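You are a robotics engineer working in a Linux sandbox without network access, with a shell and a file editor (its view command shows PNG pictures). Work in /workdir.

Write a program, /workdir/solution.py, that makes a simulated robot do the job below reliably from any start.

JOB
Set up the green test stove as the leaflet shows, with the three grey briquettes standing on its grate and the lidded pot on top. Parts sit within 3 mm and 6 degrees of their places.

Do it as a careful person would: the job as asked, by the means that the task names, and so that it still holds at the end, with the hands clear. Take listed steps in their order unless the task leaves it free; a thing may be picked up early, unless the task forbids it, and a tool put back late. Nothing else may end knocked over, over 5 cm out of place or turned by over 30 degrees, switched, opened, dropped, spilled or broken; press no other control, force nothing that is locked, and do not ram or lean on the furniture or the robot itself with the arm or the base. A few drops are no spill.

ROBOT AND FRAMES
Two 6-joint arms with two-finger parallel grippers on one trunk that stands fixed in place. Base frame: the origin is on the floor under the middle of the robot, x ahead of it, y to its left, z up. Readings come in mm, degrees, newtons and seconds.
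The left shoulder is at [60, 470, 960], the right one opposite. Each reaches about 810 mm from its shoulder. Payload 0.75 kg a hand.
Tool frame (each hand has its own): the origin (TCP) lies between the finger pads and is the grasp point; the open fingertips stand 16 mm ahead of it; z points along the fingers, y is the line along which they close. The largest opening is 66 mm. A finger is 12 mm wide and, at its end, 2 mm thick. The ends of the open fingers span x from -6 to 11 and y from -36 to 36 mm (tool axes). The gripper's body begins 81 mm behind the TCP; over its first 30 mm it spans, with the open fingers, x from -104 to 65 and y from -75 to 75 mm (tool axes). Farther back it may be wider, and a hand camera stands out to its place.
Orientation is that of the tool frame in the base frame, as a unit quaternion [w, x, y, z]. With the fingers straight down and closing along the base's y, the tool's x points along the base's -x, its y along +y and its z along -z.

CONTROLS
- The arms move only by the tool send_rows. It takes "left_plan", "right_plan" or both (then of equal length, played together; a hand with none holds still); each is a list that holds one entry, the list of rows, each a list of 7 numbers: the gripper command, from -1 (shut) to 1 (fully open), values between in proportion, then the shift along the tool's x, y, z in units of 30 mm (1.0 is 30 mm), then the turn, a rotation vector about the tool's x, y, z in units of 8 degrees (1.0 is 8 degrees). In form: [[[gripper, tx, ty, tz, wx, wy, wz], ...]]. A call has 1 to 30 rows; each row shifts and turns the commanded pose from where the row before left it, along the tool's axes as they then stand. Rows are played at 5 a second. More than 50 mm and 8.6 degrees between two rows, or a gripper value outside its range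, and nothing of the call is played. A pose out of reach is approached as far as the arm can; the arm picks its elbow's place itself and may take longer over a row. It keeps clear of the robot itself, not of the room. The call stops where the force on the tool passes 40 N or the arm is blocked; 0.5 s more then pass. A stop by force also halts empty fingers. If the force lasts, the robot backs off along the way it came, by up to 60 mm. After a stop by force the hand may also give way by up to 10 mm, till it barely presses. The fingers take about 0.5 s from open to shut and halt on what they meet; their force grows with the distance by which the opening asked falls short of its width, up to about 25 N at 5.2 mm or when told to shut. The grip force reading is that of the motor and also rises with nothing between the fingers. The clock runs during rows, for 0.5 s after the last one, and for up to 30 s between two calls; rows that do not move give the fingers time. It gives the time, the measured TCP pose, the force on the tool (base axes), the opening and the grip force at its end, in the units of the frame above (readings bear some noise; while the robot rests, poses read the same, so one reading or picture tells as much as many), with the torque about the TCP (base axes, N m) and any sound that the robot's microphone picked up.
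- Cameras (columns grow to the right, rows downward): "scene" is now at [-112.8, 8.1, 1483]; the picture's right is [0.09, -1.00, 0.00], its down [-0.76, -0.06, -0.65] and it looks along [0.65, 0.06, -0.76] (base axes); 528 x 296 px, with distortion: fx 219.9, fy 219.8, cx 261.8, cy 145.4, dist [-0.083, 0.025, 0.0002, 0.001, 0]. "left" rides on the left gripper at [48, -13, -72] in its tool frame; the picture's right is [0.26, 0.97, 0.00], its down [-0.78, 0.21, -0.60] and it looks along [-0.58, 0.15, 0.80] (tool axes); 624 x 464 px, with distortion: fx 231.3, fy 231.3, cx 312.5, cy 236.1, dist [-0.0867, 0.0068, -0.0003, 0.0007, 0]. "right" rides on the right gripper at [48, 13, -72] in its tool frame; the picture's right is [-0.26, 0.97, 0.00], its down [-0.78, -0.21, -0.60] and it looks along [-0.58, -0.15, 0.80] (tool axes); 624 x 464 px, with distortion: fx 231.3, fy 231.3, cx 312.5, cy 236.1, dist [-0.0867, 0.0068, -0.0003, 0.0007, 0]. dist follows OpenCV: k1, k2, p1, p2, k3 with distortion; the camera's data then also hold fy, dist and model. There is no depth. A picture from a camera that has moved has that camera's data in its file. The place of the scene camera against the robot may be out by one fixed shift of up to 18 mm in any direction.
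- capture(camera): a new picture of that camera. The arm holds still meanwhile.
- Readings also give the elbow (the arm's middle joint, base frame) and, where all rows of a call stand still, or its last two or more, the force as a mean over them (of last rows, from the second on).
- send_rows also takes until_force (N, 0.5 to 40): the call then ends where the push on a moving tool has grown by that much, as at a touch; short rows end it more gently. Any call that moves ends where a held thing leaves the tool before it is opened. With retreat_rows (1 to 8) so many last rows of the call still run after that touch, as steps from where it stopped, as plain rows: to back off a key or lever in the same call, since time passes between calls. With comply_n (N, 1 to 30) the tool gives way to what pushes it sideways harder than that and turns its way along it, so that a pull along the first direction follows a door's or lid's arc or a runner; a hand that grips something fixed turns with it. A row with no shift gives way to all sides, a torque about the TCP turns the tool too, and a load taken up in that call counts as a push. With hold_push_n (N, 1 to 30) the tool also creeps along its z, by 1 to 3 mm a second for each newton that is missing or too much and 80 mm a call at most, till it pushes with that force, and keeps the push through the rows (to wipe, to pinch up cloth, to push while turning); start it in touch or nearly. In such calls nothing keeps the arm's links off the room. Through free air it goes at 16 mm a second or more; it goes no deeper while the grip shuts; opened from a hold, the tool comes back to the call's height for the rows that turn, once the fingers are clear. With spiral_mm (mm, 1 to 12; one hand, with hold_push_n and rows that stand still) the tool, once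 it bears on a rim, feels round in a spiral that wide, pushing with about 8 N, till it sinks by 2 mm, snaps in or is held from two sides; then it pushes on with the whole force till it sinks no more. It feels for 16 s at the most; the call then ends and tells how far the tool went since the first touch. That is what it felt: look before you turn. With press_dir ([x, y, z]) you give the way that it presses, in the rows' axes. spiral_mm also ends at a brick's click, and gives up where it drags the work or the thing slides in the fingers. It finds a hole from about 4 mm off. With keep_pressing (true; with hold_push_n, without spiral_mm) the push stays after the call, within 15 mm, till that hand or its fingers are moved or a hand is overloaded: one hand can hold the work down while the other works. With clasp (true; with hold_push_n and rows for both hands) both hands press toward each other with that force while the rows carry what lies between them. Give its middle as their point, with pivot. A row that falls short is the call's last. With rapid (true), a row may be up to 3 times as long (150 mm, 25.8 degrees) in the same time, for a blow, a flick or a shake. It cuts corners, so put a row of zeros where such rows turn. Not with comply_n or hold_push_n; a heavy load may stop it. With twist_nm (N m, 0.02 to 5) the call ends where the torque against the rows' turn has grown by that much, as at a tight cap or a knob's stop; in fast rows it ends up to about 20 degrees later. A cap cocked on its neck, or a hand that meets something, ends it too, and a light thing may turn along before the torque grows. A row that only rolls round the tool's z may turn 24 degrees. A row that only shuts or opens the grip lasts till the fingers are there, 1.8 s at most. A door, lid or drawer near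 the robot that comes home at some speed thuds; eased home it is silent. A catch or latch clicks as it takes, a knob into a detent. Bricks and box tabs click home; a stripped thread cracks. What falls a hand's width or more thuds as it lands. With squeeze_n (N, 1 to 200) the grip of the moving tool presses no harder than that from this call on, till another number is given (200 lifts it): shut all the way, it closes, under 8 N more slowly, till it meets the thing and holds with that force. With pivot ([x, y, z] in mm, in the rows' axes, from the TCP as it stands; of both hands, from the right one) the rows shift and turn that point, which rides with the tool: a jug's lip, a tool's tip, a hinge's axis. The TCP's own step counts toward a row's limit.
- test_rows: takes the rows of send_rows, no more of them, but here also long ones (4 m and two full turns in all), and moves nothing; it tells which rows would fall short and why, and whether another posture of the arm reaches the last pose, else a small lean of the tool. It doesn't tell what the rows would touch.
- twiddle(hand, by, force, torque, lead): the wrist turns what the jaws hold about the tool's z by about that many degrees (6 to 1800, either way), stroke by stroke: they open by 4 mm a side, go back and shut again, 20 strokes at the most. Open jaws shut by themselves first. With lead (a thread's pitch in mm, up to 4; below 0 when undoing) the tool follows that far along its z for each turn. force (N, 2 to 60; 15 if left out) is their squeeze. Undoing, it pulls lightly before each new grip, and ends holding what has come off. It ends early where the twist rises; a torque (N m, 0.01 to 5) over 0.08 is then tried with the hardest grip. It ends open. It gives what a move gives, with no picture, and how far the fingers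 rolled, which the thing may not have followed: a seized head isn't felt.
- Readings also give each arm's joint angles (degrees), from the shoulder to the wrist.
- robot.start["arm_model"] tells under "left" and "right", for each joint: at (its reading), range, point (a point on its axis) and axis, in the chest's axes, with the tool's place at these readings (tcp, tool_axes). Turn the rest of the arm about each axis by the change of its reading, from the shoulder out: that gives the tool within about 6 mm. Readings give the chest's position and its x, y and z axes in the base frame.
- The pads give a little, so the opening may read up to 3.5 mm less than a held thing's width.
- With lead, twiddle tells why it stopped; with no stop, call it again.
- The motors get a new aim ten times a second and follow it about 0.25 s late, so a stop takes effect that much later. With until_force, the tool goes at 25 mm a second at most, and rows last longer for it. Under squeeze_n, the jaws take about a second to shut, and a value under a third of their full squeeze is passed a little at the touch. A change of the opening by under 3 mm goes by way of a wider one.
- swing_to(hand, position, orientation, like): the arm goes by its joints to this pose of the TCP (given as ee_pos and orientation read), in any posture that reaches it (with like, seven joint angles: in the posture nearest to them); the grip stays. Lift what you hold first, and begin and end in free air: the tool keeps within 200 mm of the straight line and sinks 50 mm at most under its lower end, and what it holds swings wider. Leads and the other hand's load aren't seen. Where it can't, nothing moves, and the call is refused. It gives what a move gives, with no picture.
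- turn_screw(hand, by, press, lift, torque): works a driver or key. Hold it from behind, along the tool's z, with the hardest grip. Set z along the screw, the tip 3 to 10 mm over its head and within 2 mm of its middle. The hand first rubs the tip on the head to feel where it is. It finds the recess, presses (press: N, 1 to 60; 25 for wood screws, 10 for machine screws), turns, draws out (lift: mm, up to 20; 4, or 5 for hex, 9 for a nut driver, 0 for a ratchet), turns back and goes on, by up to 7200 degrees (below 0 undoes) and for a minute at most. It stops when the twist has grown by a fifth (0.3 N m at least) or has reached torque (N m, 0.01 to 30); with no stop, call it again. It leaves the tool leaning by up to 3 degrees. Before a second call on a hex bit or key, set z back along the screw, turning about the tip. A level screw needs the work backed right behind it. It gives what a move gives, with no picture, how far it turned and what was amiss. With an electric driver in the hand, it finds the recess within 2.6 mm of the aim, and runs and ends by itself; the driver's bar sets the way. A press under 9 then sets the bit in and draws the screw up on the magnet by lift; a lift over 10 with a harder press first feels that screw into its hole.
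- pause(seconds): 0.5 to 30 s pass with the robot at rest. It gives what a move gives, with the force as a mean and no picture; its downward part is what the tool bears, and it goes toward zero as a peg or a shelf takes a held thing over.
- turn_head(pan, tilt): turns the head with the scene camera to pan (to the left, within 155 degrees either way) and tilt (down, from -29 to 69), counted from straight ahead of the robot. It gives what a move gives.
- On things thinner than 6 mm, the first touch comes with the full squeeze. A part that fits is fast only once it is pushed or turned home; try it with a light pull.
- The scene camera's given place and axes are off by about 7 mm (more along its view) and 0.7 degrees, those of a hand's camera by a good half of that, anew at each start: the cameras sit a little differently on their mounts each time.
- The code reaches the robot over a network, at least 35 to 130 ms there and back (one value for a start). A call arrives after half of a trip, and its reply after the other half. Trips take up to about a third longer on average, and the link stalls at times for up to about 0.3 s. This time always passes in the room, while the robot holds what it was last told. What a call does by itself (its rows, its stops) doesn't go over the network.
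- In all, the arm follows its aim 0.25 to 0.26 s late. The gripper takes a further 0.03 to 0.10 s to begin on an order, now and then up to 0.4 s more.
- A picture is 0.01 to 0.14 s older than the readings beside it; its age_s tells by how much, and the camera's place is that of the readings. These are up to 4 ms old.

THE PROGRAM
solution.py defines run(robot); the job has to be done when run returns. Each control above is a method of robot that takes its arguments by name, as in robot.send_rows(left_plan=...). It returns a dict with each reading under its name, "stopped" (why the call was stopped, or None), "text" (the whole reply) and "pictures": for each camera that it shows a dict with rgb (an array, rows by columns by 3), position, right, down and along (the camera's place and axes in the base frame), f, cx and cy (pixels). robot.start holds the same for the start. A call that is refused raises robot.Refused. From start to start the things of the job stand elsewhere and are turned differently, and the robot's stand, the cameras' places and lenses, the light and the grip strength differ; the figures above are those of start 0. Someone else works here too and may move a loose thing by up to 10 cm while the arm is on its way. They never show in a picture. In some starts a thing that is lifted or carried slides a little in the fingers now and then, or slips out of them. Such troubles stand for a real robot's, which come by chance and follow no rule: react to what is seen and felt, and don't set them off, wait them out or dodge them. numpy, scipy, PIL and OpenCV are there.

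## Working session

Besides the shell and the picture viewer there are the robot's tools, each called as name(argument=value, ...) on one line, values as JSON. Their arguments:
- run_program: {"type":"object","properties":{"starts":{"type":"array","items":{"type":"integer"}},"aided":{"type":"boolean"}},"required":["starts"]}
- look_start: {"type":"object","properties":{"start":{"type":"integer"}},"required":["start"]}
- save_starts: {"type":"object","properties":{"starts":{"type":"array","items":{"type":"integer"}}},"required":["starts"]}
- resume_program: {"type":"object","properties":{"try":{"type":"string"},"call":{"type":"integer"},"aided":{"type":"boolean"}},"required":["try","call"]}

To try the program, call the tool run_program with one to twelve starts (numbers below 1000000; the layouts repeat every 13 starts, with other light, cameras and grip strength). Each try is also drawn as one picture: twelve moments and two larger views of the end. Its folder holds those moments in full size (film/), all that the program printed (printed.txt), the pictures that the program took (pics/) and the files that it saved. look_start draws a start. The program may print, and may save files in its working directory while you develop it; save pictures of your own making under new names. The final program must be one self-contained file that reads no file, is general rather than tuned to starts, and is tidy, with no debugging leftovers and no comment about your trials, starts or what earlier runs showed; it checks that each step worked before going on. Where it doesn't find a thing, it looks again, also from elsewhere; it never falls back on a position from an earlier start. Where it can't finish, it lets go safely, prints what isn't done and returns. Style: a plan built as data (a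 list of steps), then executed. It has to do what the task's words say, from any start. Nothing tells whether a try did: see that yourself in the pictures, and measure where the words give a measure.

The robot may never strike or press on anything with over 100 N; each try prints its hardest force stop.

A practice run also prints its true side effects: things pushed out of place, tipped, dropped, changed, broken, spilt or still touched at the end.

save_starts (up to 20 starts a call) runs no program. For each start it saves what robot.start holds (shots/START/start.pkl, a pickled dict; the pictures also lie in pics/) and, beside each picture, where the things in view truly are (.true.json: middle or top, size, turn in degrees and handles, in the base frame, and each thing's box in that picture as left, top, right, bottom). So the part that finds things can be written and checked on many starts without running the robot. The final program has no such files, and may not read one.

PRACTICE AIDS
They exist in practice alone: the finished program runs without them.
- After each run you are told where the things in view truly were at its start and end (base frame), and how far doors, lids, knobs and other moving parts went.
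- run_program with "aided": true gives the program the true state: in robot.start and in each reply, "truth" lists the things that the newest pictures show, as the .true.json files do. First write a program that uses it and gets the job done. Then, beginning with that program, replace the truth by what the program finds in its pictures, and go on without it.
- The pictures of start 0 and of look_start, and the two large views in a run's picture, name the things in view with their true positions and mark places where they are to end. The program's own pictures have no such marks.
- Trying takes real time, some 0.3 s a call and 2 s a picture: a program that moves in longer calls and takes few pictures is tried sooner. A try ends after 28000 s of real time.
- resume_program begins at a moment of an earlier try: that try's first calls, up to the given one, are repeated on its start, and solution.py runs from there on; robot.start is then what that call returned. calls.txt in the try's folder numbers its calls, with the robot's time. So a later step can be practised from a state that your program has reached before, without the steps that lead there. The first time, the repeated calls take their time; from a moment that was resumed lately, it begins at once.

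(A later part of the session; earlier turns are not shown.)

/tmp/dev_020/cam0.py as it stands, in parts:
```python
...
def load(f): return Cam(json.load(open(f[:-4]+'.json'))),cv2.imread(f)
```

```bash
cd /workdir && cat > dev/f3.py <<'E'
import pickle, numpy as np
np.set_printoptions(precision=2, suppress=True, linewidth=200)
for s in (8,11):
    L = pickle.load(open(f'runs/022_start{s}/log.pkl','rb'))
    print('start', s, len(L))
    for i in range(0,len(L),20):
        B = L[i:i+20]
        side,q,j = B[0][:3]
        c = np.array([b[3][j] for b in B]); m = np.array([b[4][j] for b in B]); F=np.array([b[5] for b in B])
        h = np.radians(q[0]); rad = F[:,0]*np.cos(h)+F[:,1]*np.sin(h)
        print(side, q[1:3], 'j',j)
        print('   c-q0', c-q[j]); print('   m-q0', m-q[j]); print('   m-c ', m-c); print('   rad ', rad.round(0)); print('   Fz  ', F[:,2].round(0), [k for k,b in enumerate(B) if b[6]])
E
python3 dev/f3.py
```

```text
start 8 240
right [ 5. 95.] j 1
   c-q0 [-0.61 -0.01  0.59  1.19  1.79  1.19  0.59 -0.01 -0.61 -1.21 -1.81 -2.41 -3.01 -3.61 -4.21 -3.61 -3.01 -2.41 -1.81 -1.21]
   m-q0 [-0.09 -0.07  0.63  1.22  1.83  1.84  1.84  1.83  1.76  1.12  0.48 -0.2  -0.77 -1.34 -1.84 -1.96 -1.95 -1.91 -1.84 -1.16]
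   m-c  [ 0.52 -0.06  0.04  0.03  0.04  0.65  1.25  1.84  2.37  2.33  2.29  2.21  2.24  2.27  2.37  1.65  1.06  0.49 -0.04  0.05]
   rad  [ -4.  -5.  -7.  -8. -10.  -2.   6.   4.   9.   6.  13.  11.  12.   7.   9.   7.  -4.  -0.  -1.  -2.]
   Fz   [-1.  4.  1.  2. -0. -0.  2. -2. -6. -7. -0. -2. -1. -6. -3. -0. -5.  4.  5.  5.] []
right [ 5. 95.] j 2
   c-q0 [-0.15  0.2   0.55  0.9   1.25  0.9   0.55  0.2  -0.15 -0.5  -0.85 -1.2  -1.55 -1.9  -2.25 -1.9  -1.55 -1.2  -0.85 -0.5 ]
   m-q0 [-0.06  0.27  0.55  1.36  1.64  1.73  1.18  1.09  0.83  0.55  0.05 -0.13 -0.59 -0.84 -1.01 -1.06 -1.11 -0.86 -0.74 -0.27]
   m-c  [0.09 0.07 0.   0.46 0.39 0.83 0.63 0.89 0.98 1.05 0.9  1.07 0.96 1.06 1.24 0.84 0.44 0.34 0.11 0.23]
   rad  [ -1.   0.   1.  -2.   2. -12. -15.  -8. -14.  -8. -12. -11. -13. -12. -12.  -9.   0.  -4.   4.   3.]
   Fz   [ 2.  6.  4.  2.  6. -3. -6. -1. -6. -2. -4. -4. -5. -5. -4. -2.  2. -2.  7.  7.] []
right [25. 75.] j 1
   c-q0 [-0.97 -0.37  0.23  0.83  1.43  0.83  0.23 -0.37 -0.97 -1.57 -2.17 -2.77 -3.37 -3.97 -4.57 -3.97 -3.37 -2.77 -2.17 -1.57]
   m-q0 [-0.17 -0.14  0.34  0.85  1.53  1.63  1.62  1.62  1.6   1.06  0.61  0.06 -0.73 -1.12 -1.68 -1.71 -1.75 -1.76 -1.76 -1.17]
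   m-c  [0.8  0.23 0.11 0.02 0.11 0.81 1.39 1.99 2.58 2.63 2.78 2.84 2.65 2.85 2.89 2.26 1.63 1.01 0.41 0.41]
   rad  [  6.  -4.  -3.  -1.  -5.  -7. -12.  -7.   3.  21.  17.  11.  15.  12.  11.  14.   4.  -8.  -2. -12.]
   Fz   [ 5.  3.  4.  6.  4.  1. -6. -7. -7.  0. -1. -5. -3. -4. -5.  1. -1. -1.  4. -1.] []
right [25. 75.] j 2
   c-q0 [-0.15  0.2   0.55  0.9   1.25  0.9   0.55  0.2  -0.15 -0.5  -0.85 -1.2  -1.55 -1.9  -2.25 -1.9  -1.55 -1.2  -0.85 -0.5 ]
   m-q0 [ 0.22  0.5   0.92  1.13  1.56  1.53  1.39  1.08  0.6   0.43  0.08 -0.3  -0.69 -1.25 -1.47 -1.43 -1.57 -0.9  -0.85 -0.37]
   m-c  [ 0.37  0.3   0.37  0.23  0.31  0.63  0.84  0.88  0.75  0.93  0.93  0.9   0.86  0.65  0.78  0.47 -0.02  0.3   0.    0.13]
   rad  [  4.   5.   5. -11.   0.  -8. -19.  -9. -14. -12. -13. -15. -15. -19. -13.  -5.   3.   7.   5. -12.]
   Fz   [ 7.  6.  6. -1.  3.  2. -3.  1. -3. -3. -2. -3. -4. -6. -1.  0.  4.  6.  5. -2.] []
right [45. 50.] j 1
   c-q0 [-1.27 -0.67 -0.07  0.53  1.13  0.53 -0.07 -0.67 -1.27 -1.87 -2.47 -3.07 -3.67 -4.27 -4.87 -4.27 -3.67 -3.07 -2.47 -1.87]
   m-q0 [-0.11 -0.04  0.31  0.95  1.58  1.63  1.56  1.6   1.58  1.26  0.85  0.08 -0.34 -0.83 -1.35 -1.41 -1.44 -1.39 -1.36 -1.26]
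   m-c  [1.16 0.63 0.38 0.42 0.45 1.1  1.63 2.27 2.85 3.13 3.32 3.15 3.33 3.44 3.52 2.86 2.24 1.69 1.11 0.61]
   rad  [ -9. -21.  -0.  -8.  -9. -11.   7.  17.  15.  28.  11.  15.  14.   1.  11.  -3.   0. -11. -20. -14.]
   Fz   [-3. -2.  4.  3.  4. -1. -1.  1. -3. -1. -6. -5. -4. -9. -6. -6. -2. -4. -4. -1.] []
right [45. 50.] j 2
   c-q0 [-0.16  0.19  0.54  0.89  1.24  0.89  0.54  0.19 -0.16 -0.51 -0.86 -1.21 -1.56 -1.91 -2.26 -1.91 -1.56 -1.21 -0.86 -0.51]
   m-q0 [-0.34  0.37  0.61  1.1   1.51  1.47  1.22  1.2   0.67  0.18 -0.02 -0.25 -0.74 -1.25 -1.9  -1.67 -1.62 -0.94 -0.88 -0.58]
   m-c  [-0.18  0.18  0.07  0.21  0.27  0.58  0.68  1.01  0.83  0.69  0.84  0.96  0.82  0.66  0.36  0.24 -0.06  0.27 -0.02 -0.07]
   rad  [  4.   6.  -4.  -6.   7. -25. -26. -20.  -9. -25. -24. -22. -19. -26. -18.   6.  -8. -13. -11.   4.]
   Fz   [ 6.  5.  1.  0.  4. -5. -4. -2.  1. -5. -4. -5. -3. -6. -2.  4.  0. -1. -1.  5.] []
right [58. 36.] j 1
   c-q0 [-1.4 -0.8 -0.2  0.4  1.   0.4 -0.2 -0.8 -1.4 -2.  -2.6 -3.2 -3.8 -4.4 -5.  -4.4 -3.8 -3.2 -2.6 -2. ]
   m-q0 [ 0.31  0.26  0.36  1.12  1.46  1.58  1.52  1.47  1.41  1.2   0.58  0.15 -0.37 -1.23 -1.75 -1.72 -1.79 -1.82 -1.74 -1.76]
   m-c  [1.71 1.05 0.55 0.72 0.46 1.18 1.72 2.26 2.81 3.2  3.17 3.34 3.42 3.17 3.25 2.68 2.   1.38 0.85 0.24]
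   rad  [ 16.  -7.  -8. -12. -19.  14.  24.  27.   6.  29.  -4.  20.  14.  35.  14.   8.  19.  26. -16. -28.]
   Fz   [ 4.  1.  4.  2.  2.  3.  1. -0. -4. -5.  0. -7. -7. -2.  3. -5. -0.  2. -2. -2.] [10, 14]
right [58. 36.] j 2
   c-q0 [-0.16  0.19  0.54  0.89  1.24  0.89  0.54  0.19 -0.16 -0.51 -0.86 -1.21 -1.56 -1.91 -2.26 -1.91 -1.56 -1.21 -0.86 -0.51]
   m-q0 [ 1.34  1.29  1.41  1.41  1.96  1.73  0.78  0.93  0.06  0.27  0.04 -0.74 -0.85 -2.23 -2.33 -1.85 -1.71 -1.67 -0.82 -0.74]
   m-c  [ 1.5   1.1   0.87  0.52  0.72  0.85  0.25  0.74  0.22  0.79  0.9   0.47  0.71 -0.32 -0.06  0.06 -0.15 -0.46  0.04 -0.23]
   rad  [ 12. -33.   9. -16.  -2.  -1. -34. -14. -34. -31. -21. -34.  -6. -34.  -8.   9. -15.  -6.   8. -18.]
   Fz   [ 5. -2.  4.  1.  2.  4. -1.  2. -2. -2. -0. -2.  1. -3.  2.  4. -0.  3.  4.  0.] []
left [ 5. 95.] j 1
   c-q0 [-0.62 -0.02  0.58  1.18  1.78  1.18  0.58 -0.02 -0.62 -1.22 -1.82 -2.42 -3.02 -3.62 -4.22 -3.62 -3.02 -2.42 -1.82 -1.22]
   m-q0 [ 0.02  0.04  0.65  1.23  1.81  1.91  1.91  1.83  1.71  1.02  0.35 -0.15 -0.9  -1.43 -2.02 -2.12 -2.12 -2.09 -1.9  -1.27]
   m-c  [ 0.63  0.06  0.06  0.05  0.03  0.73  1.33  1.85  2.33  2.24  2.17  2.27  2.12  2.19  2.2   1.5   0.89  0.33 -0.08 -0.06]
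   rad  [-7. -1. -4. -3. -3.  0.  8. 11. 13. 16. 17.  9. 16. 18. 11.  5.  2. -3. -5. -4.]
   Fz   [-2.  5.  3.  3.  4.  2.  1. -2. -2.  2.  2. -5.  1.  2. -3. -4.  1.  2.  2.  2.] []
left [ 5. 95.] j 2
   c-q0 [-0.15  0.2   0.55  0.9   1.25  0.9   0.55  0.2  -0.15 -0.5  -0.85 -1.2  -1.55 -1.9  -2.25 -1.9  -1.55 -1.2  -0.85 -0.5 ]
   m-q0 [ 0.06  0.52  0.78  1.29  1.4   1.45  1.48  1.12  0.72  0.38  0.13 -0.24 -0.71 -1.01 -1.48 -1.46 -1.24 -1.13 -0.83 -0.32]
   m-c  [0.21 0.32 0.23 0.39 0.15 0.55 0.94 0.93 0.87 0.88 0.98 0.97 0.84 0.89 0.77 0.44 0.32 0.07 0.02 0.19]
   rad  [  0.   2.  -0.  -2.  -0.  -2. -14. -13. -14. -13.  -7. -14. -11. -14. -12. -10.   3.  -0.   1.   1.]
   Fz   [ 6.  5.  4.  4.  4.  4. -5. -4. -5. -4.  0. -5. -4. -5. -2. -2.  6.  3.  4.  7.] []
left [58. 36.] j 1
   c-q0 [-1.4 -0.8 -0.2  0.4  1.   0.4 -0.2 -0.8 -1.4 -2.  -2.6 -3.2 -3.8 -4.4 -5.  -4.4 -3.8 -3.2 -2.6 -2. ]
   m-q0 [-0.5  -0.44  0.04  0.37  1.13  1.17  1.25  1.15  1.17  0.99  0.2   0.19 -0.93 -1.06 -1.66 -1.86 -1.79 -1.82 -1.79 -1.7 ]
   m-c  [ 0.91  0.36  0.24 -0.02  0.14  0.77  1.45  1.96  2.58  2.99  2.81  3.4   2.87  3.34  3.35  2.54  2.01  1.39  0.81  0.31]
   rad  [  8. -33. -21.   4. -25.  10.  -2.  -6.  33.  24.  33.  19. -27.  14.  27.  18.  24.  18. -21.  -6.]
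   Fz   [ 1. -1.  0.  4.  1.  3. -2. -4. -2. -6. -4. -6. -2. -6. -4. -4.  1.  3. -1.  4.] [12]
left [58. 36.] j 2
   c-q0 [-0.16  0.19  0.54  0.89  1.24  0.89  0.54  0.19 -0.16 -0.51 -0.86 -1.21 -1.56 -1.91 -2.26 -1.91 -1.56 -1.21 -0.86 -0.51]
   m-q0 [ 0.43  0.56  1.35  1.51  1.18  1.17  1.11  0.8  -0.02 -0.31 -0.66 -1.41 -1.36 -1.27 -1.49 -1.46 -1.57 -1.17 -0.92 -0.01]
   m-c  [ 0.6   0.37  0.81  0.62 -0.05  0.28  0.57  0.61  0.14  0.21  0.21 -0.2   0.2   0.65  0.77  0.46 -0.01  0.04 -0.06  0.5 ]
   rad  [  3.  -3. -27. -18. -34. -32.   2. -29. -31. -32. -32. -26.  -0.  -5. -28.  13. -18.  -4.   9.  11.]
   Fz   [ 4.  4. -1.  0. -1. -2.  3. -2. -2. -2. -3.  0.  2.  3. -3.  5. -0.  1.  5.  3.] []
start 11 240
right [ 5. 95.] j 1
   c-q0 [-0.57  0.03  0.63  1.23  1.83  1.23  0.63  0.03 -0.57 -1.17 -1.77 -2.37 -2.97 -3.57 -4.17 -3.57 -2.97 -2.37 -1.77 -1.17]
   m-q0 [ 0.05  0.1   0.8   1.41  2.01  2.    1.97  1.97  1.82  1.13  0.42 -0.14 -0.71 -1.39 -2.05 -2.08 -2.09 -2.11 -1.74 -1.17]
   m-c  [0.62 0.07 0.17 0.18 0.18 0.77 1.34 1.94 2.39 2.3  2.2  2.23 2.26 2.18 2.12 1.49 0.88 0.26 0.03 0.  ]
   rad  [-2. -7. -6. -7. -8. -5.  6.  7.  7. 12. 13. 13. 13. 12. 14. 11.  7. -2. -3. -1.]
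   Fz   [-0. -1.  0. -1. -2. -1.  2. -4. -6. -1.  0.  0.  0. -0.  1.  5.  3.  2.  2.  5.] []
right [ 5. 95.] j 2
   c-q0 [-0.14  0.21  0.56  0.91  1.26  0.91  0.56  0.21 -0.14 -0.49 -0.84 -1.19 -1.54 -1.89 -2.24 -1.89 -1.54 -1.19 -0.84 -0.49]
   m-q0 [ 0.04  0.73  0.78  1.06  1.28  1.32  1.24  1.12  0.79  0.33  0.15 -0.31 -0.6  -1.05 -1.34 -1.4  -1.48 -0.83 -0.61 -0.12]
   m-c  [0.18 0.51 0.22 0.15 0.02 0.41 0.67 0.91 0.93 0.82 0.98 0.88 0.94 0.84 0.9  0.48 0.06 0.36 0.23 0.37]
   rad  [ -2.   2.  -6.   2.  -6.  -3. -14.  -9. -13. -13. -10. -12.  -6. -12. -12.   0.   2.   3.   2.   1.]
   Fz   [ 2.  8. -1.  7.  2.  3. -5. -2. -5. -5. -3. -6. -1. -6. -5.  3.  6.  6.  5.  5.] []
right [25. 75.] j 1
   c-q0 [-0.94 -0.34  0.26  0.86  1.46  0.86  0.26 -0.34 -0.94 -1.54 -2.14 -2.74 -3.34 -3.94 -4.54 -3.94 -3.34 -2.74 -2.14 -1.54]
   m-q0 [-0.24 -0.04  0.38  1.15  1.64  1.6   1.62  1.57  1.57  0.96  0.59 -0.02 -0.76 -1.13 -1.85 -1.84 -1.81 -1.86 -1.83 -1.62]
   m-c  [ 0.7   0.3   0.12  0.28  0.18  0.74  1.36  1.9   2.5   2.5   2.73  2.72  2.57  2.8   2.68  2.09  1.53  0.87  0.31 -0.09]
   rad  [ -4. -11.  -1.  -7.  -3.  -8.  -2.  14.   6.  21.   6.  11.  17.   5.  13.  11.  14.   6.  -2.  -0.]
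   Fz   [-1.  0.  5. -0.  3. -2.  0.  0. -6.  0. -8. -3. -0. -8. -2. -1.  4.  3.  4.  6.] []
right [25. 75.] j 2
   c-q0 [-0.14  0.21  0.56  0.91  1.26  0.91  0.56  0.21 -0.14 -0.49 -0.84 -1.19 -1.54 -1.89 -2.24 -1.89 -1.54 -1.19 -0.84 -0.49]
   m-q0 [ 0.44  0.73  1.32  1.32  1.42  1.51  1.54  0.92  0.63  0.42  0.02 -0.43 -0.76 -0.86 -1.02 -1.01 -0.99 -0.97 -0.53 -0.34]
   m-c  [0.58 0.52 0.75 0.4  0.15 0.6  0.98 0.71 0.77 0.91 0.86 0.76 0.77 1.03 1.22 0.88 0.55 0.21 0.31 0.15]
   rad  [ -2.  -6.   3.  -3.  -2.   3. -16.  -8. -18. -17. -16.  -8. -17. -13. -11. -16.   4.   2.   4.   2.]
   Fz   [ 4.  2.  6.  2.  4.  5. -3.  0. -4. -4. -3.  0. -6. -4. -4. -4.  4.  3.  5.  5.] []
right [45. 50.] j 1
   c-q0 [-1.23 -0.63 -0.03  0.57  1.17  0.57 -0.03 -0.63 -1.23 -1.83 -2.43 -3.03 -3.63 -4.23 -4.83 -4.23 -3.63 -3.03 -2.43 -1.83]
   m-q0 [-0.04  0.01  0.4   0.92  1.74  1.87  1.87  1.82  1.77  1.33  0.83  0.09 -0.43 -1.08 -1.72 -1.73 -1.75 -1.77 -1.76 -1.46]
   m-c  [1.2  0.65 0.43 0.35 0.58 1.3  1.9  2.46 3.01 3.16 3.26 3.13 3.2  3.15 3.12 2.5  1.89 1.27 0.68 0.37]
   rad  [-17. -27. -13.   1. -18.  -3.  12.   5.  -5.  31.  10.   9.  17.  21.  14.  27. -10. -19. -14.  -5.]
   Fz   [-3. -4.  1.  6. -0.  1.  2. -4. -7.  0. -6. -7. -2. -2. -4.  3. -6. -5. -1.  2.] []
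right [45. 50.] j 2
   c-q0 [-0.15  0.2   0.55  0.9   1.25  0.9   0.55  0.2  -0.15 -0.5  -0.85 -1.2  -1.55 -1.9  -2.25 -1.9  -1.55 -1.2  -0.85 -0.5 ]
   m-q0 [ 0.13  0.39  1.14  1.53  1.42  1.42  0.92  0.82  0.43  0.35  0.18 -0.68 -1.4  -1.26 -1.52 -1.27 -1.35 -1.11 -0.69 -0.37]
   m-c  [0.28 0.19 0.59 0.62 0.17 0.52 0.37 0.62 0.58 0.85 1.02 0.52 0.15 0.64 0.73 0.63 0.2  0.09 0.15 0.13]
   rad  [-14.   4. -15.   7. -11. -23. -26.  -3. -25. -21. -23. -26.  -2. -17. -22.   8.  -5. -10.   8. -12.]
   Fz   [-1.  6. -0.  6.  1. -3. -4.  2. -3. -1. -2. -5.  4. -3. -2.  6.  2. -0.  6. -2.] []
right [58. 36.] j 1
   c-q0 [-1.36 -0.76 -0.16  0.44  1.04  0.44 -0.16 -0.76 -1.36 -1.96 -2.56 -3.16 -3.76 -4.36 -4.96 -4.36 -3.76 -3.16 -2.56 -1.96]
   m-q0 [-0.17 -0.17  0.5   0.87  1.48  1.48  1.48  1.45  1.48  1.47  0.94  0.49 -0.49 -1.03 -1.86 -2.01 -2.07 -2.08 -2.07 -1.52]
   m-c  [1.19 0.59 0.66 0.43 0.44 1.04 1.64 2.21 2.84 3.42 3.5  3.65 3.26 3.33 3.1  2.35 1.69 1.08 0.49 0.44]
   rad  [  2. -15. -14.  -8.  -4.   2.   2.  24.  32.   0.  27.  28.  31.  24.  38.  32. -12. -24. -19. -25.]
   Fz   [ 2.  3.  2.  4.  5.  3.  1.  0. -1. -6. -4. -3. -3. -4. -0.  0. -4. -4.  2. -1.] []
right [58. 36.] j 2
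   c-q0 [-0.15  0.2   0.55  0.9   1.25  0.9   0.55  0.2  -0.15 -0.5  -0.85 -1.2  -1.55 -1.9  -2.25 -1.9  -1.55 -1.2  -0.85 -0.5 ]
   m-q0 [ 0.23  1.05  1.25  2.22  1.98  1.23  1.4   0.8   0.8   0.39 -0.17 -0.27 -0.85 -0.76 -1.26 -1.15 -1.3  -0.56  0.51  0.51]
   m-c  [0.38 0.85 0.7  1.32 0.73 0.33 0.85 0.6  0.95 0.89 0.68 0.93 0.7  1.14 0.99 0.75 0.25 0.64 1.36 1.01]
   rad  [  7. -14. -20. -13. -11. -10. -28.  11. -18.   0. -30. -29. -13. -27. -11. -32.   6. -13.  13. -27.]
   Fz   [ 6.  0.  1.  0.  0.  1. -1.  5. -2.  4. -2. -3.  1. -0.  2. -2.  6.  0.  4. -3.] []
left [ 5. 95.] j 1
   c-q0 [-0.6  0.   0.6  1.2  1.8  1.2  0.6  0.  -0.6 -1.2 -1.8 -2.4 -3.  -3.6 -4.2 -3.6 -3.  -2.4 -1.8 -1.2]
   m-q0 [ 0.11  0.12  0.75  1.35  1.93  1.96  1.93  1.98  1.75  1.16  0.51 -0.13 -0.76 -1.5  -2.06 -2.12 -2.14 -2.14 -1.62 -1.1 ]
   m-c  [0.71 0.12 0.15 0.15 0.13 0.76 1.33 1.98 2.35 2.36 2.31 2.27 2.24 2.1  2.14 1.48 0.86 0.26 0.18 0.1 ]
   rad  [ 4.  2. -2. -5. -7. -6.  7.  6. 10.  9.  9. 11. 10. 16. 13.  8.  3. -7. -6. -8.]
   Fz   [ 4.  8.  5.  3. -0. -2.  1. -3. -3. -4. -4. -1. -3.  2. -2.  2.  0. -0.  0. -1.] []
left [ 5. 95.] j 2
   c-q0 [-0.14  0.21  0.56  0.91  1.26  0.91  0.56  0.21 -0.14 -0.49 -0.84 -1.19 -1.54 -1.89 -2.24 -1.89 -1.54 -1.19 -0.84 -0.49]
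   m-q0 [-0.09  0.23  0.71  0.95  1.51  1.57  1.23  0.97  0.55  0.23  0.09 -0.34 -0.63 -1.31 -1.38 -1.51 -1.38 -1.21 -0.99 -0.32]
   m-c  [ 0.05  0.03  0.16  0.04  0.26  0.67  0.67  0.77  0.69  0.72  0.93  0.85  0.92  0.59  0.86  0.38  0.16 -0.02 -0.15  0.18]
   rad  [  1.  -1.   2.   2.   3.  -8.  -9. -14. -11. -12. -12. -13. -13. -12. -10.  -6.   3.   2.   2.   5.]
   Fz   [ 6.  3.  6.  4.  7. -1. -0. -4. -3. -5. -3. -5. -4. -4. -1. -0.  6.  6.  3.  5.] []
left [58. 36.] j 1
   c-q0 [-1.39 -0.79 -0.19  0.41  1.01  0.41 -0.19 -0.79 -1.39 -1.99 -2.59 -3.19 -3.79 -4.39 -4.99 -4.39 -3.79 -3.19 -2.59 -1.99]
   m-q0 [-0.45 -0.29  0.18  0.73  1.02  1.07  1.18  1.15  1.13  0.73  0.36 -0.34 -0.57 -1.46 -2.03 -2.15 -2.16 -2.14 -2.17 -1.63]
   m-c  [0.94 0.5  0.36 0.31 0.01 0.66 1.37 1.93 2.52 2.71 2.95 2.85 3.22 2.92 2.95 2.23 1.62 1.04 0.41 0.36]
   rad  [ -1. -19. -17.  -6. -19. -17.   8.  28.  38.  40.  16.   1.   2.  39.  37.   6.  26.   5.  -3. -19.]
   Fz   [ 0. -0.  2.  5. -0. -1.  1.  0. -3. -3. -5. -8. -9. -1.  0. -3.  2.  1.  3.  2.] []
left [58. 36.] j 2
   c-q0 [-0.16  0.19  0.54  0.89  1.24  0.89  0.54  0.19 -0.16 -0.51 -0.86 -1.21 -1.56 -1.91 -2.26 -1.91 -1.56 -1.21 -0.86 -0.51]
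   m-q0 [ 0.29  0.58  1.14  1.59  2.31  1.97  1.41  1.34  1.28  0.86  0.79  0.01 -0.25 -0.44 -1.36 -0.8  -0.64  0.18  0.12  0.52]
   m-c  [0.45 0.39 0.6  0.7  1.06 1.08 0.87 1.14 1.44 1.37 1.65 1.22 1.3  1.47 0.89 1.11 0.91 1.39 0.97 1.02]
   rad  [ -3.   7.   6.   7.  -3. -11. -33.  -3. -26. -22. -27. -29. -27. -19. -31.  14.  14.  13. -16.  12.]
   Fz   [ 3.  5.  5.  6.  2.  2. -2.  3. -2. -1. -2. -2. -1. -1. -3.  5.  5.  4.  0.  4.] []
```

```bash
cd /workdir && cat dev/p8_job.py
```

```text
# ---------------------------------------------------------------- the plan

def swung(x, y, z, axis, degrees, pivot):
    """A shift, with a turn about a point of the part."""
    return pose(np.add(pivot, (x, y, z)), rot(axis, degrees)) @ pose(np.negative(pivot))


# The pan, the grate and the rests have about a millimetre of play. They go in askew with one edge leading, are brought
# to bear on that side, and are then straightened.
PAN_WAY = [swung(x, y, z, "z", yaw, (0, 69.5, 0)) for x, y, z, yaw in (
    (-3.5, -132, 80, 8), (-3.5, -132, 35, 8), (-3.5, -129, 3.3, 8), (-3.5, -118, 3.3, 8), (-3.5, -111.5, 3.3, 8), (3.5, -111, 3.3, 8),
    (3, -104, 3.3, 7), (1.5, -97, 3, 4.5), (0, -80, 2.5, 1), (0, -45, 2, 0), (0, -4, 1, 0), (0, 4.5, -1, 0))]
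GRATE_WAY = [swung(0, y, z, "x", -roll, (0, 0, 0)) for y, z, roll in (
    (0, 70, 0), (-2, 35, 9), (-2, 22, 9), (-1.5, 16, 9), (4, 14, 9), (3.5, 8, 4), (2, 2, 0), (0.5, -3, 0))]
REST_WAY = [swung(0, y, z, "x", -roll, (0, 0, CROTCH_Z)) for y, z, roll in (
    (0, 60, 0), (-2.5, 28, 10), (-2.5, 15, 10), (-2.5, 8.5, 10), (4, 7, 10), (1.5, 1.5, 3), (0, -3.5, 0))]

# place is the part's pose on its base. It is let go only when within so many mm of it.
Step = namedtuple("Step", "words kind base place approach insertion within")
PLAN = [
    Step("slide the ash pan into the door", "pan", "stove", flat(0, -24, SILL_Z), PAN_WAY[:3], PAN_WAY[3:], 2.0),
    Step("lay the grate in its recess", "grate", "stove", flat(0, 0, LEDGE_Z), GRATE_WAY[:2], GRATE_WAY[2:], 3.0),
    *[Step(f"stand the {which} briquette on the grate", "briquette", "stove",
           flat(0, 0, 0, angle) @ flat(28, 0, LEDGE_Z + GRATE_T), upward(85, 50, 14), upward(2, -1.5), 1.0)
      for which, angle in (("first", 30), ("second", 270), ("third", 150))],
    Step("set the fire ring on the keys", "ring", "stove", flat(0, 0, SEAT_Z), upward(80, 45, 15), upward(7, 1, -3.5), 3.0),
    *[Step(f"set the {which} pot rest in its notch", "rest", "ring",
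           flat(0, 0, 0, angle) @ flat(RING_MID, 0, NOTCH_Z - CROTCH_Z), REST_WAY[:2], REST_WAY[2:], 3.0)
      for which, angle in zip(("first", "second", "third"), THIRDS)],
    Step("set the pot on the rests", "pot", "stove", flat(0, 0, SEAT_Z + NOTCH_Z - CROTCH_Z + REST_H), upward(45, 12), upward(2, -2), 1.0),
    Step("put the lid on the pot", "lid", "pot", flat(0, 0, POT_H - LIP_Z), upward(45, 16), upward(8, 1, -2), 3.0),
]
STACK = ["grate", "briquette", "ring", "rest", "pot", "lid"]        # each of these covers those before it


# ---------------------------------------------------------------- carrying it out

PARK = {"left": pose((300, 560, 1130), pointing(20, 10)), "right": pose((300, -560, 1130), pointing(-20, 10))}
READY = {"left": pose((350, 250, 1110), pointing(-35, 15)), "right": pose((350, -250, 1110), pointing(35, 15))}
HEAD_AIMS = [(0, 50), (18, 42), (-18, 42), (0, 62)]
TABLE_AIMS = [(x, y, TABLE_Z) for x in (350, 550) for y in (-250, 220, 0)]
FAR_MM, FAR_DEGREES = 2.2, 4.0                  # a part farther than this from its place is set anew
SHORT_MM = 3.5                                  # a part that stays this far behind its aim has met something
ATTEMPTS = 12


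def misfit(body, T):
    """How far a thing is from a pose, its symmetry aside: mm sideways, mm up, degrees."""
    local, period = inv(T) @ body.T, LOOKS[body.kind].period
    return norm(local[:2, 3]), local[2, 3], max(tilt_of(local), abs(wrap(yaw_of(local), period)) if period else 0)


def seated(body, T):
    """A thing's pose, level and at the height of a place, and with the equivalent yaw that is nearest to that place's."""
    local, period = inv(T) @ body.T, LOOKS[body.kind].period
    return T @ flat(*local[:2, 3], 0, wrap(yaw_of(local), period) if period else 0)


class Job:
    def __init__(self, robot):
        self.robot, self.world = robot, World(robot)
        self.bare = 0.0                         # the map of the table's top

    # Getting about

    def travel(self, arm, T):
        for other in self.world.arms:
            if other is not arm:
                self.park(other)
        goal = arm.solve(T)
        if not np.isfinite(goal).all():
            raise Trouble(f"a pose is out of the {arm.side} arm's reach")
        arm.follow(route(arm, goal, self.world.things, arm.solve(READY[arm.side])))
        arm.trail = [arm.q]

    def park(self, arm):
        goal = joints(arm.side, PARK[arm.side])
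        if np.abs(goal - arm.q).max() > 5:
            arm.follow(route(arm, goal, self.world.things, arm.solve(READY[arm.side])))
            arm.trail = []

    def clear_view(self):
        """From the start pose, with nothing known yet: up, then out to the sides."""
        for arm in self.world.arms:
            high = raised(arm, arm.q, max(1.0, 1130 - arm.tool()[2, 3]))
            arm.follow(np.r_[arm.arc(high), arm.arc(joints(arm.side, PARK[arm.side]), high)])

    # Looking

    def overview(self, pan, tilt):
        for arm in self.world.arms:
            self.park(arm)
        self.robot.turn_head(pan=pan, tilt=tilt)
        view = self.world.look(self.world.head)[0]
        self.world.census(view)
        self.bare = np.maximum(self.bare, self.world.bare(view))
        return view

    def glance(self, arm):
        """Looks with a hand's camera. Loose parts that are plainly gone are forgotten, and missing ones are sought."""
        view, good = self.world.look(arm)
        gone = [b for b in self.world.things if self.world.lies_about(b) and b.seen > 40 and b.match < 0.3]
        for body in gone:
            self.world.forget(body)
        self.world.census(view, ("stove", *GRIPS))
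        return view, good, gone

    def inspect(self, target, distance, pitches=(0, 15, 30), headings=range(-180, 180, 15), arms=None):
        """Looks at a point with an empty hand's camera, from the easiest of some directions. Gives the picture, if any."""
        aim = pose((0.31 * distance - 48, 0, 72 - 0.95 * distance))
        options = [(arm, pose(target, pointing(h, p)) @ aim)
                   for arm in arms or self.world.arms if not arm.load for h in headings for p in pitches]
        for cost, i in sorted((strain(arm.solve(T)), i) for i, (arm, T) in enumerate(options)):
            arm, T = options[i]
            if np.isfinite(cost) and all(room(arm_balls(arm, arm.solve(T), 66), b.kind, b.T) > 25 for b in self.world.things):
                self.travel(arm, T)
                if arm.opening < 60:
                    arm.jaws(66)
                return self.glance(arm)[0]
        return None

    def seek(self):
        """Looks with the head, then with the hands, from one place after another till nothing is missing."""
        for aim in HEAD_AIMS:
            if self.world.missing():
                self.overview(*aim)
        for aim in TABLE_AIMS:
            if set(self.world.missing()) - {"leaflet"}:
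                self.inspect(aim, 380)

    def survey(self):
        """Finds the stove and the leaflet, and ties each hand's camera to the things."""
        self.clear_view()
        for aim in HEAD_AIMS:
            if {"stove", "leaflet"} & set(self.world.missing()):
                self.overview(*aim)
        for stove in self.world.of_kind("stove"):
            for arm in self.world.arms:
                self.inspect(stove.T[:3, 3] + (-40, math.copysign(130, SHOULDER[arm.side][1]), 0), 400, (15, 30), arms=[arm])

    def orient(self, body):
        """Looks at a nearly round thing from near by, from one side after another, till its yaw is sure."""
        for side in (None, 0, -45, 45, -90, 90):
            if body.votes is not None:
                self.inspect(apply(body.T, (0, 0, 50)), 210, (20, 35), range(-60, 61, 15) if side is None else [side])

    def confirm(self, arm, *bodies):
        """Looks with an arm's camera, and gives up the move unless these things are about where they should be."""
        view, good, gone = self.glance(arm)
        for body in bodies:
            if not body.held and body not in gone:
                body.lost = body.seen > 40 and (body not in good or self.world.lies_about(body) and body.match < 0.55)
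        for body in gone + [b for b in bodies if b.lost]:
            raise Trouble(f"the {body.kind} is not where it was")

    def regain(self, body):
        """Looks again, from near by, for a thing that was not seen where it should be."""
        world = self.world
        if body.kind == "stove":
            world.relocate(world.head, self.overview(*HEAD_AIMS[0]))
            self.inspect(apply(body.T, (0, 0, 50)), 260)
            body.lost = body.match < 0.45
            if body.lost:
                raise Trouble("the stove was not found again")
            return
        body.lost = False
        if world.lies_about(body):
            world.forget(body)
            self.inspect(np.r_[body.T[:2, 3], TABLE_Z], 280)
            return
        best = 0.0
        for pitches in ((10, 20), (35, 45), (0,)):
            world.reset(body, PUT_DOWN)
            view = self.inspect(apply(body.T, (0, 0, 30)), 190, pitches)
            if view:
                world.refit(view, body, body.T, ASTRAY)
                best = max(best, body.match)
            if best > 0.55:
                break
        if best < 0.33:
            world.forget(body)
        elif body.step and not self.sits(body):
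            body.step = None

    # Handling

    def pick(self, move):
        arm, thing, grip, site = move.arm, move.thing, move.grip, move.site
        planned = thing.T @ move.turn @ grip.T

        def aim(height):
            T = thing.T @ move.turn @ grip.T
            if norm(gap(planned, T)[:3]) > 12 or norm(gap(planned, T)[3:]) > 10:
                raise Trouble(f"the {thing.kind} lies otherwise than planned for")
            return shifted(T, (0, 0, height))

        if site.step and thing.kind == "pan":       # in hand, the pan hides the door
            self.inspect(apply(site.base.T, (0, -75, 20)), 190, (20, 30), [yaw_of(site.base.T) + 90], [arm])
        self.travel(arm, aim(85))
        arm.jaws(grip.opening)
        self.confirm(arm, thing)
        arm.follow(arm.line(aim(38)))
        self.confirm(arm, thing)
        arm.settle(aim(38), 2.0)
        arm.trail.append(arm.q)
        arm.follow(arm.line(aim(0), 10), False)
        if arm.tool()[2, 3] > aim(0)[2, 3] + 5:
            thing.lost = True
            raise Trouble(f"the fingers met something on their way round the {thing.kind}")
        arm.settle(aim(0), 0.9, tries=3)
        arm.jaws(0)
        if not max(grip.width - 4.5, 0.25) < arm.opening < grip.width + 3:
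            thing.lost = True
            raise Trouble(f"the jaws shut to {arm.opening:.1f} mm on the {thing.kind}")
        across = arm.tool()[:3, 1]
        thing.T = shifted(thing.T, across * (across @ gap(aim(0), arm.tool())[:3]))
        self.world.loosen(thing, (0.7, 0.7, 0.2, 0.2, 0.2, 1.5))
        self.world.look(arm)
        arm.load, arm.hold, arm.width, thing.held = thing, inv(arm.camera()) @ thing.T, arm.opening, True
        self.lift(arm)

    def lift(self, arm):
        """Takes the load up; a pan that is in the door comes out the way it goes in."""
        stoves, arm.trail = self.world.of_kind("stove"), []
        if arm.load.kind == "pan" and stoves and norm(gap(stoves[0].T, arm.load.T)[:3]) < 100:
            arm.trail = list(arm.solve(self.site(PLAN[0]).at(np.array(PAN_WAY[:-2])) @ inv(arm.grasp())))
            arm.back_out()
        else:
            top = shifted(arm.tool(), (0, 0, 85))
            low = shifted(top, (0, 0, -60))
            arm.follow(np.r_[arm.line(low, 8), arm.line(top, start=low)])
        self.glance(arm)

    def put(self, arm, site):
        thing, turn = arm.load, held_turn(arm, site, self.world.things)
        if turn is None:
            raise Trouble(f"the {thing.kind} cannot be put there as it is held")
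        watched = [thing, site.base] if site.step else []

        def aim(stop):
            return site.at(stop) @ turn @ inv(arm.grasp())

        self.travel(arm, aim(site.approach[0]))
        self.confirm(arm, *watched)
        for stop in site.approach[1:-1]:
            arm.follow(arm.line(aim(stop), 14))
            self.confirm(arm, *watched)
            arm.trail.append(arm.q)
        entry = len(arm.trail)
        for lenience in (1, 1, 1.3, 1.8):
            arm.settle(aim(site.approach[-1]), 2.0)
            self.confirm(arm, *watched)
            arm.settle(aim(site.approach[-1]), 0.7, arm.grasp()[:3, 3])
            home = self.insert(arm, site, [aim(stop) for stop in site.insertion])
            if not site.step or home and misfit(thing, site.at())[0] < lenience * site.step.within:
                break
            arm.back_out(entry)
        else:
            raise Trouble(f"the {thing.kind} does not go in")
        self.release(arm, site)
        arm.follow(arm.line(shifted(arm.tool(), (0, 0, 60))))
        self.review(arm, thing, site)

    def insert(self, arm, site, poses):
        """Leads the load through some poses of the tool, stopping where it lags. Tells whether it got home."""
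        way = unit(site.at()[:3, 3] - site.at(site.approach[-1])[:3, 3])
        if site.step:
            self.world.jolt(self.world.assembly(), 0.3, 0.3)
        for T in poses:
            arm.trail.append(arm.q)
            arm.follow(arm.line(T, 6), False)
            at = (arm.tool() @ arm.grasp())[:3, 3]
            if min(((T @ arm.grasp())[:3, 3] - at) @ way, (site.at()[:3, 3] - at) @ way) > SHORT_MM:
                self.world.jolt(self.world.assembly(), 1.5, 1.5)
                return False
        self.world.look(arm)
        return (site.at()[:3, 3] - arm.load.T[:3, 3]) @ way < SHORT_MM

    def release(self, arm, site):
        self.world.carry()
        thing, arm.load, arm.trail = arm.load, None, []
        thing.T, thing.held, thing.lost, thing.step = seated(thing, site.at()), False, False, site.step
        self.world.reset(thing, PUT_DOWN)
        arm.jaws(arm.opening + LET_GO)

    def review(self, arm, thing, site):
        """Looks at what was put down, and at the parts that it may have shifted. What seems amiss is to be looked at again."""
        parts = [b for b in self.world.things if b is thing or b.step and site.step and b.kind in (thing.kind, site.step.base)]
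        for body in parts:
            self.world.loosen(body, (0.5, 0.5, 0, 0, 0, 0.5))
        view = self.glance(arm)[0]
        for body in parts:
            if body.step and (body is thing or body.seen > 40):
                home = body.T
                body.lost = not (self.world.refit(view, body, home, ASTRAY) and self.sits(body))
                body.T = home

    # Working through the plan

    def site(self, step):
        return Site(step.place, self.world.of_kind(step.base)[0], step)

    def sits(self, body):
        if not self.world.of_kind(body.step.base):
            return False
        sideways, up, degrees = misfit(body, self.site(body.step).at())
        return sideways < FAR_MM and abs(up) < SHORT_MM and degrees < FAR_DEGREES

    def undone(self, plan):
        return [step for step in plan if not any(b.step is step and not b.lost for b in self.world.things)]

    def recover(self, step):
        """After trouble: notes what was dropped, opens empty jaws, backs the hands out and looks for what is lost."""
        world = self.world
        for arm in world.arms:
            if arm.dropped:
                world.carry()
                thing, arm.load, arm.dropped = arm.load, None, False
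                landing = self.site(step).at() if thing.kind == step.kind and world.of_kind(step.base) else np.eye(4)
                thing.T = seated(thing, landing if misfit(thing, landing)[0] < 30 else flat(0, 0, TABLE_Z))
                thing.held, thing.lost = False, True
            if not arm.load and arm.grip == -1:
                arm.jaws(arm.opening + 2 * LET_GO)
            arm.back_out()
        for body in sorted(world.things, key=lambda b: b.kind != "stove"):
            if body.lost and not body.held and body in world.things:
                self.regain(body)

    def advance(self, step):
        """One move toward getting a step done."""
        world = self.world
        if world.missing():
            self.seek()
        candidates = [b for b in world.of_kind(step.kind) if not b.step]
        if not candidates or not world.of_kind(step.base):
            raise Trouble("not found: " + ", ".join(world.missing()))
        planner = Planner(world.arms, world.things, self.bare)
        for arm in world.arms:
            if arm.load:
                fit = arm.load in candidates and not arm.load.lost and held_turn(arm, self.site(step), world.things) is not None
                return self.put(arm, self.site(step) if fit else planner.set_down(arm))
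        above = STACK[STACK.index(step.kind) + 1:] if step.kind in STACK else []
        covers = [b for kind in above for b in world.of_kind(kind) if not world.lies_about(b)]
        if covers:
            covers[-1].step = None
            move = planner.aside(covers[-1])
        else:
            for body in candidates + world.of_kind(step.base):
                self.orient(body)
            move = planner.next_move(candidates, self.site(step))
        self.pick(move)
        self.put(move.arm, move.site)

    def execute(self, plan):
        """Takes the first step that is not done, again and again."""
        attempts = Counter()
        while self.undone(plan):
            step = self.undone(plan)[0]
            attempts[step.words] += 1
            if attempts[step.words] > ATTEMPTS:
                raise Trouble("could not " + step.words)
            try:
                self.recover(step)
                if next(iter(self.undone(plan)), None) is step:
                    self.advance(step)
            except Trouble as trouble:
                print(f"{step.words}: {trouble}")

    def withdraw(self, arm):
        """Puts down what an arm still holds, and takes the hand away."""
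        arm.back_out()
        if arm.load and not arm.dropped:
            self.put(arm, Planner(self.world.arms, self.world.things, self.bare).set_down(arm))
        arm.load = None
        self.park(arm)


def run(robot):
    job = Job(robot)
    for stage in (job.survey, lambda: job.execute(PLAN), *[lambda arm=arm: job.withdraw(arm) for arm in job.world.arms]):
        try:
            stage()
        except Trouble as trouble:
            print(trouble)
    for step in job.undone(PLAN):
        print("not done:", step.words)
```

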